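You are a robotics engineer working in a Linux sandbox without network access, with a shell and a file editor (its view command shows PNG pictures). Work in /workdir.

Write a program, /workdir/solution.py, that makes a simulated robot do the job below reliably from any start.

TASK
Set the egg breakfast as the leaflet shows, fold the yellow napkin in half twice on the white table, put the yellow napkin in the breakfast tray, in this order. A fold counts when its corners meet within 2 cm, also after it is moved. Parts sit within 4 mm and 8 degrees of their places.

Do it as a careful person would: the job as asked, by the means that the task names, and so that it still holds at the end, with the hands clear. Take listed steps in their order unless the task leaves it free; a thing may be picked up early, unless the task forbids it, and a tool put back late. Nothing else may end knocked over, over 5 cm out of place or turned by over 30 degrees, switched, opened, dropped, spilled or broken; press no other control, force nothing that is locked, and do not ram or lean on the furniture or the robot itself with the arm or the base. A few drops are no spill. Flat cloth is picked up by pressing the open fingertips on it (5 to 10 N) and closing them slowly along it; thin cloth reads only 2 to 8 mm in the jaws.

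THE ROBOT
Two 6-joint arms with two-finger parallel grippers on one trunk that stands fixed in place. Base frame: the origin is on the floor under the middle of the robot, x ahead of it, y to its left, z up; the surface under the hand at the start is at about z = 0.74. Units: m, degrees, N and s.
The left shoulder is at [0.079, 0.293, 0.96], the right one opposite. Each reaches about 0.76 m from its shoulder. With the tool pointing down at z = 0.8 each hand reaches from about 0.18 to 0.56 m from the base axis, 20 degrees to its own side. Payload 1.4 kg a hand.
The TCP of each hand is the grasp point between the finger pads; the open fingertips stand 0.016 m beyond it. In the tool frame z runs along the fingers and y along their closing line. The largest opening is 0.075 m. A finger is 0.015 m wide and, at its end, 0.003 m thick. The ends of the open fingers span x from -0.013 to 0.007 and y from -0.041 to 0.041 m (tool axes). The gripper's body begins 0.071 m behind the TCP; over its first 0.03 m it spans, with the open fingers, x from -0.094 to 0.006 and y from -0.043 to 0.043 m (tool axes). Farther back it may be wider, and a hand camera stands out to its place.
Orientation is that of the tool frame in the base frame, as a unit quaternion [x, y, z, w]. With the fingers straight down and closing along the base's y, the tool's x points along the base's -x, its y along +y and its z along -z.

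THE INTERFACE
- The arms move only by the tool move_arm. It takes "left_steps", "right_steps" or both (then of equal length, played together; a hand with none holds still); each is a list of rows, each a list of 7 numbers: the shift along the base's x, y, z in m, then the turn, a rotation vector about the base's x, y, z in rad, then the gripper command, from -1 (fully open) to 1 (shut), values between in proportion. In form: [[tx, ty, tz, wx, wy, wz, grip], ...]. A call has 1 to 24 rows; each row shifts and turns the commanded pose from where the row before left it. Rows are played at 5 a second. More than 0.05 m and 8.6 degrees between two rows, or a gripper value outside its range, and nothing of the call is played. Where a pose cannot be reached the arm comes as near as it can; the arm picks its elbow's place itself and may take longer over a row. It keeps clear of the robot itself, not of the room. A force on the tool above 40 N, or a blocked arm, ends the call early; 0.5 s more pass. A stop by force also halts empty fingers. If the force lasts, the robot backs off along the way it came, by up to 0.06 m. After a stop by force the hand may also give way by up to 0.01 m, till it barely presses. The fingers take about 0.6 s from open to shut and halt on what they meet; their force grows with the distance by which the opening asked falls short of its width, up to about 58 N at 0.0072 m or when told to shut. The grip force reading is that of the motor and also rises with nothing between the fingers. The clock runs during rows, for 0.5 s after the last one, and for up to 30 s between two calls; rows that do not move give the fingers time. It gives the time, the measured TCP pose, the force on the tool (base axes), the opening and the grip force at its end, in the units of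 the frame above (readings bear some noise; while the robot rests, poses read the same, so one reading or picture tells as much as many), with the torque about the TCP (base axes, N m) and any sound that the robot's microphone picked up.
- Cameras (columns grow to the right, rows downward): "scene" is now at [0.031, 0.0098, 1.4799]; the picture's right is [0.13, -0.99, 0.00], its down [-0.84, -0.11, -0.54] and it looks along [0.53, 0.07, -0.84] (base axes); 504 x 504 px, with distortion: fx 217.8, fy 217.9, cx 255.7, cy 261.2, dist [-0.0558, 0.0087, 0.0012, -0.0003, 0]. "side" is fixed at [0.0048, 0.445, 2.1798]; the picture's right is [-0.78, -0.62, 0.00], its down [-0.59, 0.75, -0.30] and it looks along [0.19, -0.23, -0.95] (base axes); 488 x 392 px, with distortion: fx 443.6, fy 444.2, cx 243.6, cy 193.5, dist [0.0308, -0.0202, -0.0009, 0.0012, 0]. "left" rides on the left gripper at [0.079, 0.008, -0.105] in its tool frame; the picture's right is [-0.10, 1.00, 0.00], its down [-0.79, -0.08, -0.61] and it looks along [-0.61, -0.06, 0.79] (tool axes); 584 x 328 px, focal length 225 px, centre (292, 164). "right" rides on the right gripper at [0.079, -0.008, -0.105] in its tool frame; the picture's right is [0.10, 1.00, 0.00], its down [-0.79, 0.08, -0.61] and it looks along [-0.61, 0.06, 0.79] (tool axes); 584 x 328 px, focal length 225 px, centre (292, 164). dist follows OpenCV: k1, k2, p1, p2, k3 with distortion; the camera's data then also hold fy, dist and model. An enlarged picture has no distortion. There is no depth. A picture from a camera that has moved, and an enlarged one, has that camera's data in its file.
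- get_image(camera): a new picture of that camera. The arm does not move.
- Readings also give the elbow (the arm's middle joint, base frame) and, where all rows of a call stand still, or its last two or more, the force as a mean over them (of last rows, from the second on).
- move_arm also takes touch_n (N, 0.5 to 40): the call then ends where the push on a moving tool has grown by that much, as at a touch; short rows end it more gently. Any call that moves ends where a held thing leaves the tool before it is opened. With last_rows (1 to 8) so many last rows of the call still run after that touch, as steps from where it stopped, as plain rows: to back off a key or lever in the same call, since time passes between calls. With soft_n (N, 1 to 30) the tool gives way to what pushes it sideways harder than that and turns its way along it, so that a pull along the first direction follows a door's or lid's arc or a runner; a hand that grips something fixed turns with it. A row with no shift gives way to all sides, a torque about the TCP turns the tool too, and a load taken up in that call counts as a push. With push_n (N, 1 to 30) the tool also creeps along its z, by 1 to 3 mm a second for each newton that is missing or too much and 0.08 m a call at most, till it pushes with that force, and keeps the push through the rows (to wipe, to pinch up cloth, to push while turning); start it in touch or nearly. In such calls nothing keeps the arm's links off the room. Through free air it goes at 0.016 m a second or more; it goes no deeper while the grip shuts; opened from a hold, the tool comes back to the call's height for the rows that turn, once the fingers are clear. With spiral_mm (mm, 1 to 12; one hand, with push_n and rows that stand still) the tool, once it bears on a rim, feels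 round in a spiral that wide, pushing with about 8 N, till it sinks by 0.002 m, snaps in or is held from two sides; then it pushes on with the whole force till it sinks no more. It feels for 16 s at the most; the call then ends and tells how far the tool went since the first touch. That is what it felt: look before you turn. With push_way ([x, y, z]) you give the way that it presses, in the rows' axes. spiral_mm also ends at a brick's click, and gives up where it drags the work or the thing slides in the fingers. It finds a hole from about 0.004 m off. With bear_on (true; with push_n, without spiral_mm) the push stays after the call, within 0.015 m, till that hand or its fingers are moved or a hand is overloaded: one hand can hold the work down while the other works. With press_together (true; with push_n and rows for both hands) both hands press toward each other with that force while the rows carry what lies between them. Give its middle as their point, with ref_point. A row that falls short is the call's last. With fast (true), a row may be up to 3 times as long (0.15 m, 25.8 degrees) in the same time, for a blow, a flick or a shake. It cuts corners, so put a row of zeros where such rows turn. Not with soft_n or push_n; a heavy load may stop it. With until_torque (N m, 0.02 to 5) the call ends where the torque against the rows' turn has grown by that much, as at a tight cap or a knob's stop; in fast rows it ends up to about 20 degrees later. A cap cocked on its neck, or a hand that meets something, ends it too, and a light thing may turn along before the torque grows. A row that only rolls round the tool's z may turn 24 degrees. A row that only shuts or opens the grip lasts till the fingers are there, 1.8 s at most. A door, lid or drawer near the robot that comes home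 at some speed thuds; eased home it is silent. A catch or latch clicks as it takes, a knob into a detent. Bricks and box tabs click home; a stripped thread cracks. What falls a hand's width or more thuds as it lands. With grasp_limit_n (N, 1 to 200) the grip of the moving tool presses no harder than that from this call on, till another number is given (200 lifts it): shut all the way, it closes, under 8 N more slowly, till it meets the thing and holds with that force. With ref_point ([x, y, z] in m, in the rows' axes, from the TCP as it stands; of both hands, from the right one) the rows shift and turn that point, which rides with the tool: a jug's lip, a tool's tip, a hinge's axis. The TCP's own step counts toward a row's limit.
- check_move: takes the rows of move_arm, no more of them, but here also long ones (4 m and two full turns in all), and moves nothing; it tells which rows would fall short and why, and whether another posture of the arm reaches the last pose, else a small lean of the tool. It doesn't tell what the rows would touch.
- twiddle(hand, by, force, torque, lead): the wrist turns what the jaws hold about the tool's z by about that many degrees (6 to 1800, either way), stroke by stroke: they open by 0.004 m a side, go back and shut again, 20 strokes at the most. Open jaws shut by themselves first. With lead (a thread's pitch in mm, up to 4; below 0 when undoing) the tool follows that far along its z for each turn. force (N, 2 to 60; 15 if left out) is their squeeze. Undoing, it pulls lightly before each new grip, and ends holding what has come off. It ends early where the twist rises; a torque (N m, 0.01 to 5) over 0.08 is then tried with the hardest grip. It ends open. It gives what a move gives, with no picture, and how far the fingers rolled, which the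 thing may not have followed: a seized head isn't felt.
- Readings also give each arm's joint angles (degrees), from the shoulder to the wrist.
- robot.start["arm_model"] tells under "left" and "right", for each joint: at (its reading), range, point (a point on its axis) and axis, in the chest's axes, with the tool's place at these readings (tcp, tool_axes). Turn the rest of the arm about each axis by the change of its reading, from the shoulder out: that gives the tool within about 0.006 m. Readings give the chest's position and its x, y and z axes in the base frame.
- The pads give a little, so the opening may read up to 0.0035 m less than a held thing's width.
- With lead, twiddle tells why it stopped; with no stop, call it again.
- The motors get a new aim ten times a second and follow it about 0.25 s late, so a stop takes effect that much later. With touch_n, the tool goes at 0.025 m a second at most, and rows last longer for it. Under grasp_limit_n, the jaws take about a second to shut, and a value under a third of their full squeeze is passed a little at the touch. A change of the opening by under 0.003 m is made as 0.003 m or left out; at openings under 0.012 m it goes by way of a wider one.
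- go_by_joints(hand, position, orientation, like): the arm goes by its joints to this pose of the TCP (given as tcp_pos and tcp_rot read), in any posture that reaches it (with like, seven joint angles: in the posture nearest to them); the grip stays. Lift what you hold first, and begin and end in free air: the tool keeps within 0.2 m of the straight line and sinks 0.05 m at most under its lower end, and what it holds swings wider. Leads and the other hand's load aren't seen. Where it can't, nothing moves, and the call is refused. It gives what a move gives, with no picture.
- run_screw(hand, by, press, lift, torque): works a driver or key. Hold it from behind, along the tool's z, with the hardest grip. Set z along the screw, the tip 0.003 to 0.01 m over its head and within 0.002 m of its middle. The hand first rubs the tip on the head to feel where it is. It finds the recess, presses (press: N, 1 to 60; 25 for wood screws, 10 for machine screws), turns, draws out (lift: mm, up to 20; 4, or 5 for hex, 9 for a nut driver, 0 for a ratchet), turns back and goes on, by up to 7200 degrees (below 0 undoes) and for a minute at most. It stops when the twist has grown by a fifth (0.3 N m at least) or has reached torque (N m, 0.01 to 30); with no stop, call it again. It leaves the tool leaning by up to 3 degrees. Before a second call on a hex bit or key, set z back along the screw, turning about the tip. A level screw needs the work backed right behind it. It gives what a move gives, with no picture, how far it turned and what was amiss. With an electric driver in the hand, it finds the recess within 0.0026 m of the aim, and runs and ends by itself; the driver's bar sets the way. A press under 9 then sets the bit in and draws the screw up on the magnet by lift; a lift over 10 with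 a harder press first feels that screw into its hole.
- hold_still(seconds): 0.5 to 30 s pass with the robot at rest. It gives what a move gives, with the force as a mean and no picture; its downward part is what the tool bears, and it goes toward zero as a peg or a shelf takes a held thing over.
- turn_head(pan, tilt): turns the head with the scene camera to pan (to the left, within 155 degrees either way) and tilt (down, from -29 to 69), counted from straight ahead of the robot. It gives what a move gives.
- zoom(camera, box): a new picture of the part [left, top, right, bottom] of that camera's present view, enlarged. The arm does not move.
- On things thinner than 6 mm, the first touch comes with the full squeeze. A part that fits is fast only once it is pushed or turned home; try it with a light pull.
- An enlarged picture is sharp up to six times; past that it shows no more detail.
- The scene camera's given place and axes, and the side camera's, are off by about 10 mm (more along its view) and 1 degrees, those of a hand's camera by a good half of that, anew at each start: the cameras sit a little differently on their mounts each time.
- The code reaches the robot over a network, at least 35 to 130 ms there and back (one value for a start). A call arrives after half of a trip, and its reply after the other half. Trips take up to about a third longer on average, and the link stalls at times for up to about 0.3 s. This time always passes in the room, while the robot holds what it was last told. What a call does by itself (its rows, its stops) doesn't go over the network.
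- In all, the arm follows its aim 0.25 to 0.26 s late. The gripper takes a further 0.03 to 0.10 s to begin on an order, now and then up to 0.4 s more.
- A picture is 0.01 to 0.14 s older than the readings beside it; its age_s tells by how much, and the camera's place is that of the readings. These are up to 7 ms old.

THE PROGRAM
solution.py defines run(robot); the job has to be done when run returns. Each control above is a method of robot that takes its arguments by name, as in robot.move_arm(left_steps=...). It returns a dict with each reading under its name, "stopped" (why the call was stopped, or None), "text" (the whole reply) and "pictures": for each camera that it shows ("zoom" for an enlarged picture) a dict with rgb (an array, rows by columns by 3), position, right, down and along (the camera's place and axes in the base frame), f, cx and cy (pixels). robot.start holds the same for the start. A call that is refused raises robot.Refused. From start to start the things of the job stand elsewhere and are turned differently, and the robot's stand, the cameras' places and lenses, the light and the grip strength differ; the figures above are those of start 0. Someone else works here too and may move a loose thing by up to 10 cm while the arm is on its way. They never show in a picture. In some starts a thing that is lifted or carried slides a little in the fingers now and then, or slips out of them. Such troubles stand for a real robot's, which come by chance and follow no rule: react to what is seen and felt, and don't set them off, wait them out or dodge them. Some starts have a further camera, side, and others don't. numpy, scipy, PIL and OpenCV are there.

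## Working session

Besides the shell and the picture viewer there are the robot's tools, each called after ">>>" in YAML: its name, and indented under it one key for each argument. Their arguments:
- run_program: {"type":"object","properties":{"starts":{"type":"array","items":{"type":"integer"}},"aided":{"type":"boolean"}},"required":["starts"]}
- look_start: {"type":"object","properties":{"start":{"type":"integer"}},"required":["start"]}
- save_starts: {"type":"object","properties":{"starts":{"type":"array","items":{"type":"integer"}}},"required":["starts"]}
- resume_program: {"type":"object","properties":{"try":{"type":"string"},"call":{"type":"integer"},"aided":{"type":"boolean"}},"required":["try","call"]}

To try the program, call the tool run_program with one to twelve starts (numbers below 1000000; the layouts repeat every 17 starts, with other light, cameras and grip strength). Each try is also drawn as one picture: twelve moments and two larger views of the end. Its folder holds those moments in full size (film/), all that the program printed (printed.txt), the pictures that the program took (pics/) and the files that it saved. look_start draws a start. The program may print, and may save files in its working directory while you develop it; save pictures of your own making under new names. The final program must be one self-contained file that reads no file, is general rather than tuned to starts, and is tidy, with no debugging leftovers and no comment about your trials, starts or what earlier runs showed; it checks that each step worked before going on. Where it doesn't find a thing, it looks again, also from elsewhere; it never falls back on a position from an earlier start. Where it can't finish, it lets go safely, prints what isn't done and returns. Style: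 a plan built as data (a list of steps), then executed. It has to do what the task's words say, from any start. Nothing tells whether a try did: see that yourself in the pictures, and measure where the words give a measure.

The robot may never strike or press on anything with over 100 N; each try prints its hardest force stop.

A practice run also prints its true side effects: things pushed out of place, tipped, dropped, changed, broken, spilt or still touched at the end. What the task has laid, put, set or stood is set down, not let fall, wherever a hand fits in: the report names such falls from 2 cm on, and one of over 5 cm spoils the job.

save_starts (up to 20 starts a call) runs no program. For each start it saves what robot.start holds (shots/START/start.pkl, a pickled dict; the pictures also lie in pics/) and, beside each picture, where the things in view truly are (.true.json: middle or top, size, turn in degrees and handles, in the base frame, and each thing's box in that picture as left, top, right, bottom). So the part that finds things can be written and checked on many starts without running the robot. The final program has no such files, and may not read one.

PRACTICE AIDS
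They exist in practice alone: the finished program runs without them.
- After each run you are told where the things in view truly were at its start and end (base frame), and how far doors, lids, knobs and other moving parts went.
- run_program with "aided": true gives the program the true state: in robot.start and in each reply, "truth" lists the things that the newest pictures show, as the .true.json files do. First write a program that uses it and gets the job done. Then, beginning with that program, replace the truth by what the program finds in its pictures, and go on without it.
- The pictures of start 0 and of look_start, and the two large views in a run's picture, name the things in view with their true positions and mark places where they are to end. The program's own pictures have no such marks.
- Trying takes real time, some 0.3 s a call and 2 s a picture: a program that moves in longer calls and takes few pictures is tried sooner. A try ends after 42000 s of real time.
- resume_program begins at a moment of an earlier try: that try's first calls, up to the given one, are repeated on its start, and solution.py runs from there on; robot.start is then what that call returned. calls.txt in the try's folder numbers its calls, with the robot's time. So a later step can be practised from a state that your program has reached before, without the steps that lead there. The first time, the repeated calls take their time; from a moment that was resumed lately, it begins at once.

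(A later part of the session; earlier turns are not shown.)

```bash
cd /workdir && cat src/p4_robot.py src/p5_belief.py src/p6_find.py src/p7_cell.py
```

```text
# ---------------------------------------------------------------- the robot

OPEN = 75 * MM
TIP = 16 * MM * Z


class Arm:
    """One arm's kinematics and readings, and the aim that its soft joints need to reach a pose."""
    UPPER, FORE, WRIST, HAND = 0.264, np.array([0.245, 0, 0.06]), 0.074, np.array([0.044, 0, 0.1664])
    FLANGE = np.array([[0, 0, 1.0], [0, 1, 0], [-1, 0, 0]])
    LOW, HIGH = np.radians([[-140, -85, 24, -86, -86, -115], [140, 114, 165, 86, 86, 115]])
    FRICTION = np.radians([0.3, 0.85, 0.6, 0.5, 0.35, 0.4])
    STIFFNESS = np.array([80, 80, 80, 10, 10, 10])
    SHELL = MM * np.array([[-44, 0, -125, 38], [86, -8, -114, 17], [60, -8, -110, 8], [35, -8, -105, 8]] +
                          [[x, y, -91, 20] for x in (-12, -44, -76) for y in (-36, 0, 36)])
    FINGER = MM * np.array([[5, 1.5, 14, 2], [-3, 1.5, 14, 2], [4, 3, 3, 3.5], [-12, 3, 4, 3.5], [2, 4, -10, 5],
                            [-12, 4, -10, 5], [-26, 4, -10, 5], [-1, 8, -26, 8], [-22, 8, -26, 8], [-42, 7, -27, 7],
                            [-5, 12, -48, 12], [-32, 12, -48, 12], [-62, 11, -49, 11], [-80, 11, -62, 11]])
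    BACKLASH = np.radians([0.18, 0, 0, 0.05, 0.07, 0.1])

    def __init__(self, side, start):
        self.side, self.sign = side, 1 if side == 'left' else -1
        self.base = np.array(start['chest position']) + [0.06, 0.3 * self.sign, 0]
        self.errors = np.zeros(15)
        self.read(start)
        self.aim, self.goal, self.way, self.opening = self.forward(self.q), self.q, np.zeros(6), OPEN
        self.push, self.load = np.zeros(3), None
        self.lag = np.c_[np.zeros(6), self.FRICTION]
        self.doubt = np.array([np.diag([f, f / 4]) ** 2 for f in self.FRICTION])
        self.mount = inv(self.aim) @ Picture.placed(start['pictures'][side])

    def read(self, reply):
        turn = Rotation.from_quat(reply[self.side + '_tcp_rot']).as_matrix()
        self.q = self.inverse(pose(reply[self.side + '_tcp_pos'], turn))
        self.gap = reply[self.side + '_finger_gap']
        self.force = np.array(reply[self.side + '_wrist_force'])

    def links(self, q):
        """The places of the elbow, of the wrist's two joints and of its motor, and the tool's pose."""
        plane = rot(q[0] * Z)
        elbow = self.base + plane @ (0.02 * X + self.UPPER * rot(q[1] * Y) @ Z)
        knuckle = elbow + plane @ rot((q[1] + q[2] - np.pi / 2) * Y) @ self.FORE
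        hand = plane @ rot((q[1] + q[2] + q[3] - np.pi / 2) * Y)
        wrist = knuckle + self.WRIST * hand[:, 0]
        R = hand @ rot(q[4] * Z) @ rot(q[5] * X) @ self.FLANGE
        return elbow, knuckle, wrist, wrist + 0.065 * hand[:, 2], pose(wrist + R @ self.HAND, R)

    def forward(self, q):
        return self.links(q)[-1]

    def spheres(self, T, opening):
        """Centres and radii of spheres that make up the arm with its tool at T, the fingers last."""
        elbow, knuckle, wrist, motor, _ = self.links(self.inverse(T))
        shares = np.linspace(0, 1, 7)[:, None]
        crook = elbow + 0.3 * rot(0.5 * unit(np.cross(knuckle - elbow, elbow - self.base))) @ (knuckle - elbow)
        links = np.vstack([self.base + shares * (elbow - self.base), crook + shares * (knuckle - crook), wrist, motor])
        radii = np.array([60, 45, 40, 40, 40, 48, 55, 52, 46, 40, 40, 40, 42, 44, 42, 44]) * MM
        hand = np.vstack([self.SHELL * [1, -self.sign, 1, 1]] +
                         [(self.FINGER + [0, opening / 2, 0, 0]) * [1, side, 1, 1] for side in (-1, 1)])
        return np.vstack([links, apply(T, hand[:, :3])]), np.r_[radii, hand[:, 3]]

    def guard(self, T):
        """How far the arm stays from the room that the robot keeps free round its deck, mast and shoulder."""
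        centres, radii = self.spheres(T, OPEN)
        radii[[13, 17]] += 10 * MM
        radii[-2 * len(self.FINGER):] += 12 * MM
        centres, radii = centres[9:], radii[9:]
        deck = outside(centres, [-1, -0.427, 0.788], [0.16, 0.427, 0.848])
        mast = np.hypot(centres[:, 0] + 0.038, centres[:, 1]) - 0.02
        shoulder = np.linalg.norm(np.maximum(centres - self.base, [-1, -1, 0]), axis=1) - 0.056
        return float((np.min([deck, mast, shoulder], axis=0) - radii).min())

    def inverse(self, T):
        """The joint angles for a pose; beyond the arm's reach the elbow is under its limit."""
        wrist = apply(T, -self.HAND) - self.base
        swing = heading(wrist)
        M = rot(-swing * Z) @ T[:3, :3] @ self.FLANGE.T
        pitch = np.arctan2(-M[2, 0], M[0, 0])
        out = np.hypot(wrist[0], wrist[1]) - 0.02 - self.WRIST * np.cos(pitch)
        up = wrist[2] + self.WRIST * np.sin(pitch)
        fore = norm(self.FORE)
        cosine = (out ** 2 + up ** 2 - self.UPPER ** 2 - fore ** 2) / (2 * self.UPPER * fore)
        bend = np.arccos(max(cosine, -1)) if cosine < 1 else -np.sqrt(2 * cosine - 2)
        shoulder = np.arctan2(out, up) - np.arctan2(fore * np.sin(bend), self.UPPER + fore * np.cos(bend))
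        elbow = bend + np.arctan2(self.FORE[2], self.FORE[0])
        return np.array([swing, shoulder, elbow, wrap(pitch + np.pi / 2 - shoulder - elbow),
                         np.arcsin(np.clip(M[1, 0], -1, 1)), np.arctan2(-M[1, 2], M[1, 1])])

    def slip(self, q, errors):
        """How far the links stand from the motors' angles: by a fixed offset and by their weight."""
        upper, fore, hand = np.sin(q[1]), np.sin(q[1] + q[2] - 0.24), np.sin(q[1] + q[2] + q[3])
        return errors[:6] + np.r_[0, errors[6:9] * [upper + 0.6 * fore, fore + 0.4 * hand, hand], 0, 0]

    def true(self, q, errors):
        """Where the tool truly is at these motor angles, given the errors of the joints and the base."""
        return nudge(errors[9:], self.base) @ self.forward(q + self.slip(q, errors) - self.way * self.BACKLASH)

    @property
    def pose(self):
        return self.true(self.q, self.errors)

    @property
    def target(self):
        """The true pose that the tool was last sent to."""
        return self.true(self.goal, self.errors)

    def joints(self, T):
        """The motor angles that bring the tool truly to a pose."""
        q = self.inverse(inv(nudge(self.errors[9:], self.base)) @ T)
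        return q - self.slip(q - self.errors[:6], self.errors) + self.way * self.BACKLASH

    def margin(self, T):
        """How far the joints stay from their limits at a pose; below zero it is out of reach."""
        q = self.joints(T)
        return float(np.minimum(q - self.LOW, self.HIGH - q).min())

    def slack(self, T):
        """How much farther out than a pose the arm could reach."""
        q = self.joints(T)
        fore, offset = norm(self.FORE), np.arctan2(self.FORE[2], self.FORE[0])
        most, now = (np.sqrt(self.UPPER ** 2 + fore ** 2 + 2 * self.UPPER * fore * np.cos(elbow - offset))
                     for elbow in (self.LOW[2], q[2]))
        return most - now

    def line(self, T, speed=0.12, start=None):
        """Poses, one for each row, that ease along the straight line to T."""
        start = self.target if start is None else start
        step = motion(T @ inv(start), start[:3, 3])
        return [blend(start, T, s) for s in eased(max(norm(step[:3]), 0.25 * norm(step[3:])), speed)]

    def sweep(self, T, speed=0.18, rise=0.0, start=None):
        """Poses that ease to T by an even turn of all joints, with the shoulder raised on the way."""
        start = self.target if start is None else start
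        a, b = self.inverse(start), self.inverse(T)
        length = max(norm(T[:3, 3] - start[:3, 3]), np.abs((b - a) * [0.45, 0.4, 0.35, 0.25, 0.25, 0.25]).max())
        return [self.forward(a + s * (b - a) - rise * (1 - (2 * s - 1) ** 4) * np.eye(6)[1])
                for s in eased(length + 0.6 * rise, speed)]

    def aim_at(self, T, push):
        """The pose to command: each joint is aimed past its goal by as much as it trails."""
        step = self.joints(T) - self.goal
        self.way = np.where(np.abs(step) > 0.04 * DEG, np.sign(step), self.way)
        self.goal = np.where(np.abs(step) > 0.04 * DEG, self.joints(T), self.goal)
        return self.forward(self.goal + self.lag[:, 0] + self.way * self.lag[:, 1] + self.give(self.goal, push))

    def give(self, q, push):
        """How far the joints give way when the fingertips exert a push."""
        if not push.any():
            return np.zeros(6)
        tips = np.array([apply(self.forward(q + step), TIP) for step in 1e-5 * np.eye(7, 6)])
        return (tips[:6] - tips[6]) / 1e-5 @ push / self.STIFFNESS

    def learn(self, before):
        """Updates the joints' lags after a free move from the angles `before`."""
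        trailing = self.inverse(self.aim) - self.q
        travel = norm(self.q - before)
        for j, way in enumerate(self.way):
            self.doubt[j] += np.diag([0.3, 0.15]) ** 2 * self.FRICTION[j] ** 2 * (0.05 + min(travel, 1))
            h = np.array([1, way])
            noise = 0.06 * DEG if way else self.FRICTION[j]
            gain = self.doubt[j] @ h / (h @ self.doubt[j] @ h + noise ** 2)
            self.lag[j] += gain * (trailing[j] - h @ self.lag[j])
            self.doubt[j] -= np.outer(gain, h @ self.doubt[j])
        self.lag[:, 1] = np.clip(self.lag[:, 1], 0.3 * self.FRICTION, 2.5 * self.FRICTION)

    def lose_track(self):
        """Guesses the command after the robot has changed it by itself."""
        self.goal = self.q
        self.aim = self.forward(self.q + self.way * self.lag[:, 1])
        self.lag[:, 0] = 0
        self.doubt[:, 0, 0] += (2 * self.FRICTION) ** 2


def eased(length, speed):
    """The shares of a way that are done after each row, with a soft start and end."""
    n = max(1, int(np.ceil(5 * length / speed + min(2.0, length / (3 * MM)) - 1)))
    rates = np.minimum(np.minimum(np.arange(n) + 1, n - np.arange(n)), 2.5)
    return np.cumsum(rates) / rates.sum()


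def grip_command(opening):
    return float(np.clip(1 - 2 * opening / OPEN, -1, 1))


class Body:
    """Both arms and the cameras."""

    def __init__(self, robot):
        self.robot = robot
        self.left, self.right = self.arms = [Arm(side, robot.start) for side in ('left', 'right')]
        self.lenses = dict(robot.start['pictures'])

    def call(self, control, **arguments):
        reply = getattr(self.robot, control)(**arguments)
        for arm in self.arms:
            arm.read(reply)
        return reply

    def play(self, aims, openings=None, **options):
        """Commands the aims, a list of poses for each arm, row by row.  Returns the last reply."""
        rows = {arm: [] for arm in aims}
        for k in range(max(map(len, aims.values()))):
            steps = {}
            for arm, path in aims.items():
                aim = path[min(k, len(path) - 1)]
                steps[arm], arm.aim = motion(aim @ inv(arm.aim), arm.aim[:3, 3]), aim
                if openings and arm in openings:
                    arm.opening = openings[arm][min(k, len(openings[arm]) - 1)]
            parts = 1 + int(max(max(norm(s[:3]) / 0.049, norm(s[3:]) / (8.4 * DEG)) for s in steps.values()))
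            for arm, step in steps.items():
                rows[arm] += [[*(step / parts).tolist(), grip_command(arm.opening)]] * parts
        count = len(next(iter(rows.values())))
        size = int(np.ceil(count / np.ceil(count / 24)))
        for k in range(0, count, size):
            reply = self.call('move_arm', **{arm.side + '_steps': r[k:k + size] for arm, r in rows.items()}, **options)
            short = "robot's body" in reply['text']
            if reply['stopped'] or short:
                break
        if reply['stopped'] or short:
            for arm in aims:
                arm.lose_track()
        if short:
            raise Trouble('an arm came too near the robot itself')
        return reply

    def move(self, paths, openings=None, rest=0, free=True, pushes=None, **options):
        """Takes the tools along true poses, with a push for each row if given.

        Only a move through free air teaches the joints' lags.
        """
        before = {arm: arm.q for arm in paths}
        for arm, path in paths.items():
            if arm.margin(path[-1]) < -1.5 * DEG:
                raise Trouble(f'the {arm.side} arm cannot reach there')
        aims = {arm: [arm.aim_at(T, arm.push if pushes is None else pushes[min(k, len(pushes) - 1)])
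                      for k, T in enumerate(path + path[-1:] * rest)] for arm, path in paths.items()}
        reply = self.play(aims, openings, **options)
        if reply['stopped'] and free:
            raise Trouble('a move was stopped: ' + str(reply['stopped']))
        for arm in paths:
            if free:
                arm.learn(before[arm])
        return reply

    def settle(self, targets, within=0.6 * MM, tries=4):
        """Corrects the tools until they rest at their targets."""
        for _ in range(tries):
            off = {arm: T for arm, T in targets.items() if norm(arm.pose[:3, 3] - T[:3, 3]) > within}
            if not off:
                break
            for arm in off:
                arm.goal = arm.q
            self.move({arm: [T] for arm, T in off.items()}, rest=1)

    def adjust(self, arm, T, speed=0.05, **options):
        """Takes a tool from where it has come to rest to a pose nearby."""
        arm.goal = arm.q
        return self.move({arm: arm.line(T, speed)}, rest=1, **options)

    def grip(self, arm, opening, rows=1, **options):
        """Changes the opening evenly over so many rows."""
        openings = np.linspace(min(arm.opening, OPEN), opening, rows + 1)[1:]
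        return self.play({arm: [arm.aim] * rows}, {arm: openings}, **options)

    def picture(self, camera, box=None):
        """The camera's whole picture, or an enlarged part of it."""
        if box is None:
            return Picture(self.robot.get_image(camera=camera)['pictures'][camera])
        return Picture(self.robot.zoom(camera=camera, box=[int(round(v)) for v in box])['pictures']['zoom'])

    def turn_head(self, pan, tilt):
        self.call('turn_head', pan=pan, tilt=tilt)
        self.lenses['scene'] = self.robot.get_image(camera='scene')['pictures']['scene']

# ---------------------------------------------------------------- calibration

class Belief:
    """A Kalman filter over the tray's pose and the errors of the cameras' mounts and of the arms."""
    SCENE, TRAY = slice(0, 6), slice(6, 9)
    JOINTS, MOUNT = {'left': slice(9, 24), 'right': slice(30, 45)}, {'left': slice(24, 30), 'right': slice(45, 51)}

    def __init__(self, body):
        self.body = body
        joints, sag = np.radians([0.8, 1, 1, 2, 2, 2]), np.radians([0.4, 0.6, 0.3])
        base, mount = np.r_[[4 * MM] * 3, [0.3 * DEG] * 3], np.r_[3 * MM, 3 * MM, 6 * MM, [0.35 * DEG] * 3]
        scene = np.r_[7 * MM, 7 * MM, 15 * MM, [0.8 * DEG] * 3]
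        self.P = np.diag(np.r_[scene, np.zeros(3), np.tile(np.r_[joints, sag, base, mount], 2)] ** 2)
        self.x = np.zeros(len(self.P))

    @property
    def tray(self):
        return self.tray_at(self.x)

    def tray_at(self, x):
        east, north, turn = x[self.TRAY]
        return pose([east, north, TABLE], rot(turn * Z))

    def put_tray(self, T, shift=8 * MM, turn=3 * DEG):
        """Forgets where the tray was, and takes T as the new guess."""
        self.x[self.TRAY] = T[0, 3], T[1, 3], heading(T[:, 0])
        self.P[self.TRAY], self.P[:, self.TRAY] = 0, 0
        self.P[self.TRAY, self.TRAY] = np.diag([shift, shift, turn]) ** 2

    def loosen_tray(self):
        """Allows for the tray having been nudged."""
        self.P[self.TRAY, self.TRAY] += np.diag([1 * MM, 1 * MM, 0.3 * DEG]) ** 2

    def mount(self, arm, x):
        return arm.mount @ nudge(x[self.MOUNT[arm.side]], np.zeros(3))

    def camera(self, arm, x):
        """The true pose of an arm's camera or, with no arm, of the scene camera."""
        if arm is None:
            return Picture.placed(self.body.lenses['scene']) @ nudge(x[self.SCENE], np.zeros(3))
        return arm.true(arm.q, x[self.JOINTS[arm.side]]) @ self.mount(arm, x)

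    def look(self, arm=None, around=None):
        """A picture with its true pose: the whole view, or one enlarged to hold the points `around`."""
        name = arm.side if arm else 'scene'
        lens, camera = self.body.lenses[name], self.camera(arm, self.x)
        picture = self.body.picture(name, None if around is None else frame(lens, apply(inv(camera), around)))
        if arm:
            arm.q = arm.inverse(picture.pose @ inv(arm.mount))
        picture.pose = self.camera(arm, self.x)
        if arm:
            fingers = Fingers(arm.gap)
            for part in fingers.both(fingers.HULL) + fingers.both(fingers.ROOT):
                picture.block(apply(arm.pose, part), 4 * picture.f / lens['f'])
        return picture

    def observe(self, pictures, shape, relative, slack, within, pivot=None, least=0.3):
        """Fits a shape whose pose in the camera's frame is relative(x), and learns from a good fit."""
        camera = pictures[0].pose
        T = camera @ relative(self.x)
        pivot = T[:3, 3] if pivot is None else pivot
        steps = 1e-5 * np.eye(len(self.x))
        H = np.array([motion(camera @ relative(self.x + step) @ inv(T), pivot) for step in steps]).T / 1e-5
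        S = H @ self.P @ H.T + slack
        fit = Fit(shape, pictures, T, S, within, pivot)
        if fit.support < least or fit.count < 20 or fit.strain > 60:
            return None
        gain = self.P @ H.T @ np.linalg.inv(S)
        self.x += gain @ fit.x
        self.P -= gain @ (S - fit.covariance) @ gain.T
        for arm in self.body.arms:
            arm.errors = self.x[self.JOINTS[arm.side]].copy()
        return fit

    def see_tray(self, arm, pictures, within):
        """Learns from pictures of the tray, and corrects their poses by it."""
        slack = spread(1.2 * MM, 0.25 * DEG) if arm else spread(0.6 * MM, 0.15 * DEG)
        fit = self.observe(pictures, TRAY, lambda x: inv(self.camera(arm, x)) @ self.tray_at(x), slack, within)
        if fit:
            for picture in pictures:
                picture.pose = self.tray @ inv(fit.pose) @ picture.pose
        return fit

    def see_fingers(self, arm, picture):
        """Learns from the fingers' outline how the hand's camera is mounted."""
        blocked, picture.blocked = picture.blocked, np.zeros_like(picture.blocked)
        fit = self.observe([picture], Fingers(arm.gap), lambda x: inv(self.mount(arm, x)),
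                           spread(0.3 * MM, 0.1 * DEG), 8 * MM)
        picture.pose, picture.blocked = self.camera(arm, self.x), blocked
        return fit


def frame(lens, points):
    """The box of a camera's picture, in its own proportions, that holds points of the camera's frame."""
    size = np.array(lens['rgb'].shape[1::-1], float)
    pixels = points[:, :2] / np.maximum(points[:, 2:], 0.02) * lens['f'] + [lens['cx'], lens['cy']]
    low, high = np.clip(pixels.min(0), 0, size), np.clip(pixels.max(0), 0, size)
    half = size * max(((high - low) / size).max(), 1 / 6) / 2
    middle = np.clip((low + high) / 2, half, size - half)
    return np.r_[middle - half, middle + half]

# ---------------------------------------------------------------- finding things anywhere in a picture

def tray_guess(picture):
    """The pose, but for a half turn, of the patch of wood that is most like the tray."""
    cell = 4 * MM
    xs, ys = np.arange(0.1, 0.9, cell), np.arange(-0.7, 0.7, cell)
    pixels = picture.project(lattice(xs[:, None] * X + (TABLE + 0.01) * Z, ys[:, None] * Y)).reshape(len(xs), -1, 2)
    wood = (is_wood(sample(picture.channels, pixels) - picture.white()) & picture.shows(pixels)).astype(np.float32)
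    steps = np.arange(-60, 61)[:, None] * cell
    offsets, found = lattice(steps * X, steps * Y), []
    for turn in np.arange(0, np.pi, 4 * DEG):
        out = (np.abs(offsets @ rot(turn * Z))[:, :2] - TRAY.HALF).max(1).reshape(len(steps), -1)
        stencil = (out < 0) / (out < 0).sum() - (np.abs(out - 0.012) < 0.012) / (np.abs(out - 0.012) < 0.012).sum()
        _, score, _, (j, i) = cv2.minMaxLoc(cv2.filter2D(wood, -1, stencil, borderType=cv2.BORDER_CONSTANT))
        found.append((score, xs[i], ys[j], turn))
    score, x, y, turn = max(found)
    return pose([x, y, TABLE], rot(turn * Z)) if score > 0.4 else None


def colour_share(picture, white, shape, T, shifts=np.zeros((1, 3))):
    """How much of a shape's side has its colour, for each of some shifts."""
    pixels = picture.project(apply(T, shape.core(apply(inv(T), picture.eye))) + shifts[:, None])
    shown = picture.shows(pixels)
    return (shape.colour(sample(picture.channels, pixels) - white) & shown).sum(1) / np.maximum(shown.sum(1), 5)


def resting_doubt(shape, T, shift=3 * MM):
    """How far from a stance a thing may rest."""
    return spread(shift, (np.array([0.8, 0.8, 4]) if T[2, 2] > 0.7 else 10) * DEG)


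def scan(picture, white, shape, nearest):
    """Scored fits of a shape at its likeliest places on the table, from x = nearest on."""
    grain, tile = 3 * MM, 0.12
    steps = np.arange(-tile / 2, tile / 2, grain)[:, None]
    shifts = lattice(steps * X, steps * Y)
    busy = cv2.blur(np.minimum(any_edge(np.hypot(*picture.slopes(1))), 4), (21, 21))
    peaks = []
    for centre in lattice(np.arange(nearest + tile / 2, 0.8, tile)[:, None] * X, np.arange(-0.84, 0.5, tile)[:, None] * Y):
        centre = centre + (TABLE + 3 * MM) * Z
        pixels = picture.project(centre + shape.middle + shifts)[None]
        likely = picture.shows(pixels) & shape.colour(sample(picture.channels, pixels) - white)
        near = shifts[(likely & (sample(busy, pixels) > 0.08))[0]]
        for stance in shape.stances() if len(near) else ():
            T = shifted(stance, centre)
            share = colour_share(picture, white, shape, T, near)
            left = near[share > 0.6]
            if len(left):
                score = match(picture, shape, T, left, grain) * share[share > 0.6]
                for _ in range(2):
                    best = left[score.argmax()]
                    peaks.append((score.max() * (1 if T[2, 2] > 0.7 else 0.9), shifted(T, best)))
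                    score[np.linalg.norm(left - best, axis=1) < 0.025] = 0
    found = []
    for score, T in sorted(peaks, key=lambda peak: -peak[0]):
        if len(found) < 4 and all(norm(apply(T, shape.middle) - apply(U, shape.middle)) > 0.025 for _, U in found):
            found.append((score, T))
    return [appraise(picture, white, shape, T, resting_doubt(shape, T)) for _, T in found]


def appraise(picture, white, shape, T, doubt):
    """Fits a shape near T, and scores the result by its outline and its colour."""
    fit = Fit(shape, [picture], T, doubt, 4 * MM, apply(T, shape.middle))
    outline = match(picture, shape, fit.pose, np.zeros((1, 3)), 1.5 * MM)[0]
    fit.score = float(outline * colour_share(picture, white, shape, fit.pose)[0])
    return fit

# ---------------------------------------------------------------- the work cell

SAFE = TABLE + 0.14


class Thing:
    """A shape at a pose."""

    def __init__(self, shape, T):
        self.shape, self.pose = shape, T

    @property
    def middle(self):
        return apply(self.pose, self.shape.middle)

    @property
    def surface(self):
        return apply(self.pose, self.shape.surface)

    def distance(self, points):
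        return self.shape.distance(apply(inv(self.pose), points))


class Cell:
    """The robot together with what it knows of itself and of the tray."""

    def __init__(self, robot):
        self.body = Body(robot)
        self.belief = Belief(self.body)
        self.backdrop, self.white = Thing(Backdrop(), None), None
        self.things = [self.backdrop]
        self.near, self.left = 0.0, 1.0

    def clearance(self, arm, T, opening, without=(), touching=False, loaded=True):
        """How far an arm with its tool at T stays from the table, the tray and the things.

        With `loaded`, what the hand holds counts too.  With `touching`, the fingers may touch the table and the tray's floor.
        """
        centres, radii = arm.spheres(T, opening)
        if arm.load and loaded:
            points = apply(T, arm.load.surface[::2])
            centres, radii = np.vstack([points, centres]), np.r_[np.zeros(len(points)), radii]
        wall, floor = TRAY.distances(apply(inv(self.belief.tray), centres))
        floor = np.minimum(floor, outside(centres, [self.near, -2, 0], [2, self.left, TABLE]))
        if touching:
            floor[-2 * len(arm.FINGER):] = 1
        gaps = [wall, floor] + [thing.distance(centres) for thing in self.things
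                                if thing.pose is not None and thing not in without]
        return float((np.min(gaps, axis=0) - radii).min())

    def apart(self, poses, opening=OPEN):
        """How far the arms stay from each other; one with no pose given stays where it is."""
        (a, ra), (b, rb) = (arm.spheres(poses[arm] if arm in poses else arm.target, opening) for arm in self.body.arms)
        return float((np.linalg.norm(a[:, None] - b, axis=2) - ra[:, None] - rb).min())

    def travel(self, targets, openings=None, speed=0.18):
        """Swings tools to their targets, as high as it takes to pass all else."""
        paths = {}
        for arm, T in targets.items():
            if arm.margin(T) < 0:
                raise Trouble(f'the {arm.side} arm cannot reach there')

            def room(P):
                return min(self.clearance(arm, P, OPEN), arm.guard(P), self.apart({arm: P}))

            wanted = min(30 * MM, room(arm.target) - MM, room(T) - MM)
            options = [arm.sweep(T, speed, rise * DEG) for rise in (0, 6, 13, 22, 35)]
            paths[arm] = max(options, key=lambda path: min(wanted, *map(room, path)))
        return self.body.move(paths, openings and {arm: [opening] for arm, opening in openings.items()}, rest=1)

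    def park(self, *arms):
        """Swings arms to the sides, out of the scene camera's view of the table."""
        rests = {arm: np.radians([72 * arm.sign, 14, 82, 80, 0, 0]) for arm in arms}
        away = {arm: arm.forward(q) for arm, q in rests.items() if np.abs(arm.q - q).max() > 10 * DEG}
        if away:
            self.travel(away, speed=0.22)

    def find_tray(self):
        """Finds the tray anywhere on the table, with the head turned if need be."""
        belief = self.belief
        for pan in (None, 0, -25, 25):
            if pan is not None:
                self.body.turn_head(pan, 57)
            whole = belief.look(None, box(0.22, 0.72, -0.6, 0.45))
            self.white, guess = whole.white(), tray_guess(whole)
            if guess is None:
                continue
            picture = self.tray_picture(guess)
            guess = Fit(TRAY, [picture], guess, spread(10 * MM, np.array([0.5, 0.5, 4]) * DEG), 12 * MM).pose
            both = [Fit(TRAY, [picture], guess @ pose(rotation=rot(turn * Z)), spread(2 * MM, DEG), 3 * MM)
                    for turn in (0, np.pi)]
            belief.put_tray(max(both, key=lambda fit: fit.support).pose, 20 * MM)
            if belief.see_tray(None, [picture], 8 * MM):
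                self.backdrop.pose = pose(belief.tray[:3, 3] + (TRAY.HALF[1] + 5 * MM) * X)
                return
        raise Trouble('the breakfast tray is not to be seen')

    def tray_picture(self, T):
        return self.belief.look(None, apply(T, box(-0.145, 0.145, -0.2, 0.2, 0, 0.02)))

    def tray_view(self, arm, turn, tilt, lean, distance):
        """A reachable pose, clear of the table, from which the hand's camera has the tray in view."""
        centre = self.belief.tray[:3, 3]
        outward = unit((centre - arm.base) * [1, 1, 0])
        R = pointing(heading(outward) + turn * DEG, tilt * DEG, lean * DEG)
        position = centre - R @ (arm.mount[:3, 3] + distance * unit([-0.35, 0, 1]))
        position[2] = max(position[2], SAFE)
        for back in np.arange(0, 0.4, 0.02):
            T = pose(position - back * outward, R)
            if arm.margin(T) > 4 * DEG:
                return T
        return None

    def calibrate(self, arm, views):
        body, belief, good = self.body, self.belief, 0
        for view in views:
            T = self.tray_view(arm, *view)
            if T is None:
                continue
            self.travel({arm: T})
            picture = belief.look(arm)
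            belief.see_fingers(arm, picture)
            fit = belief.see_tray(arm, [picture], 40 * MM if good == 0 else 15 * MM)
            good += fit is not None
        return good
```

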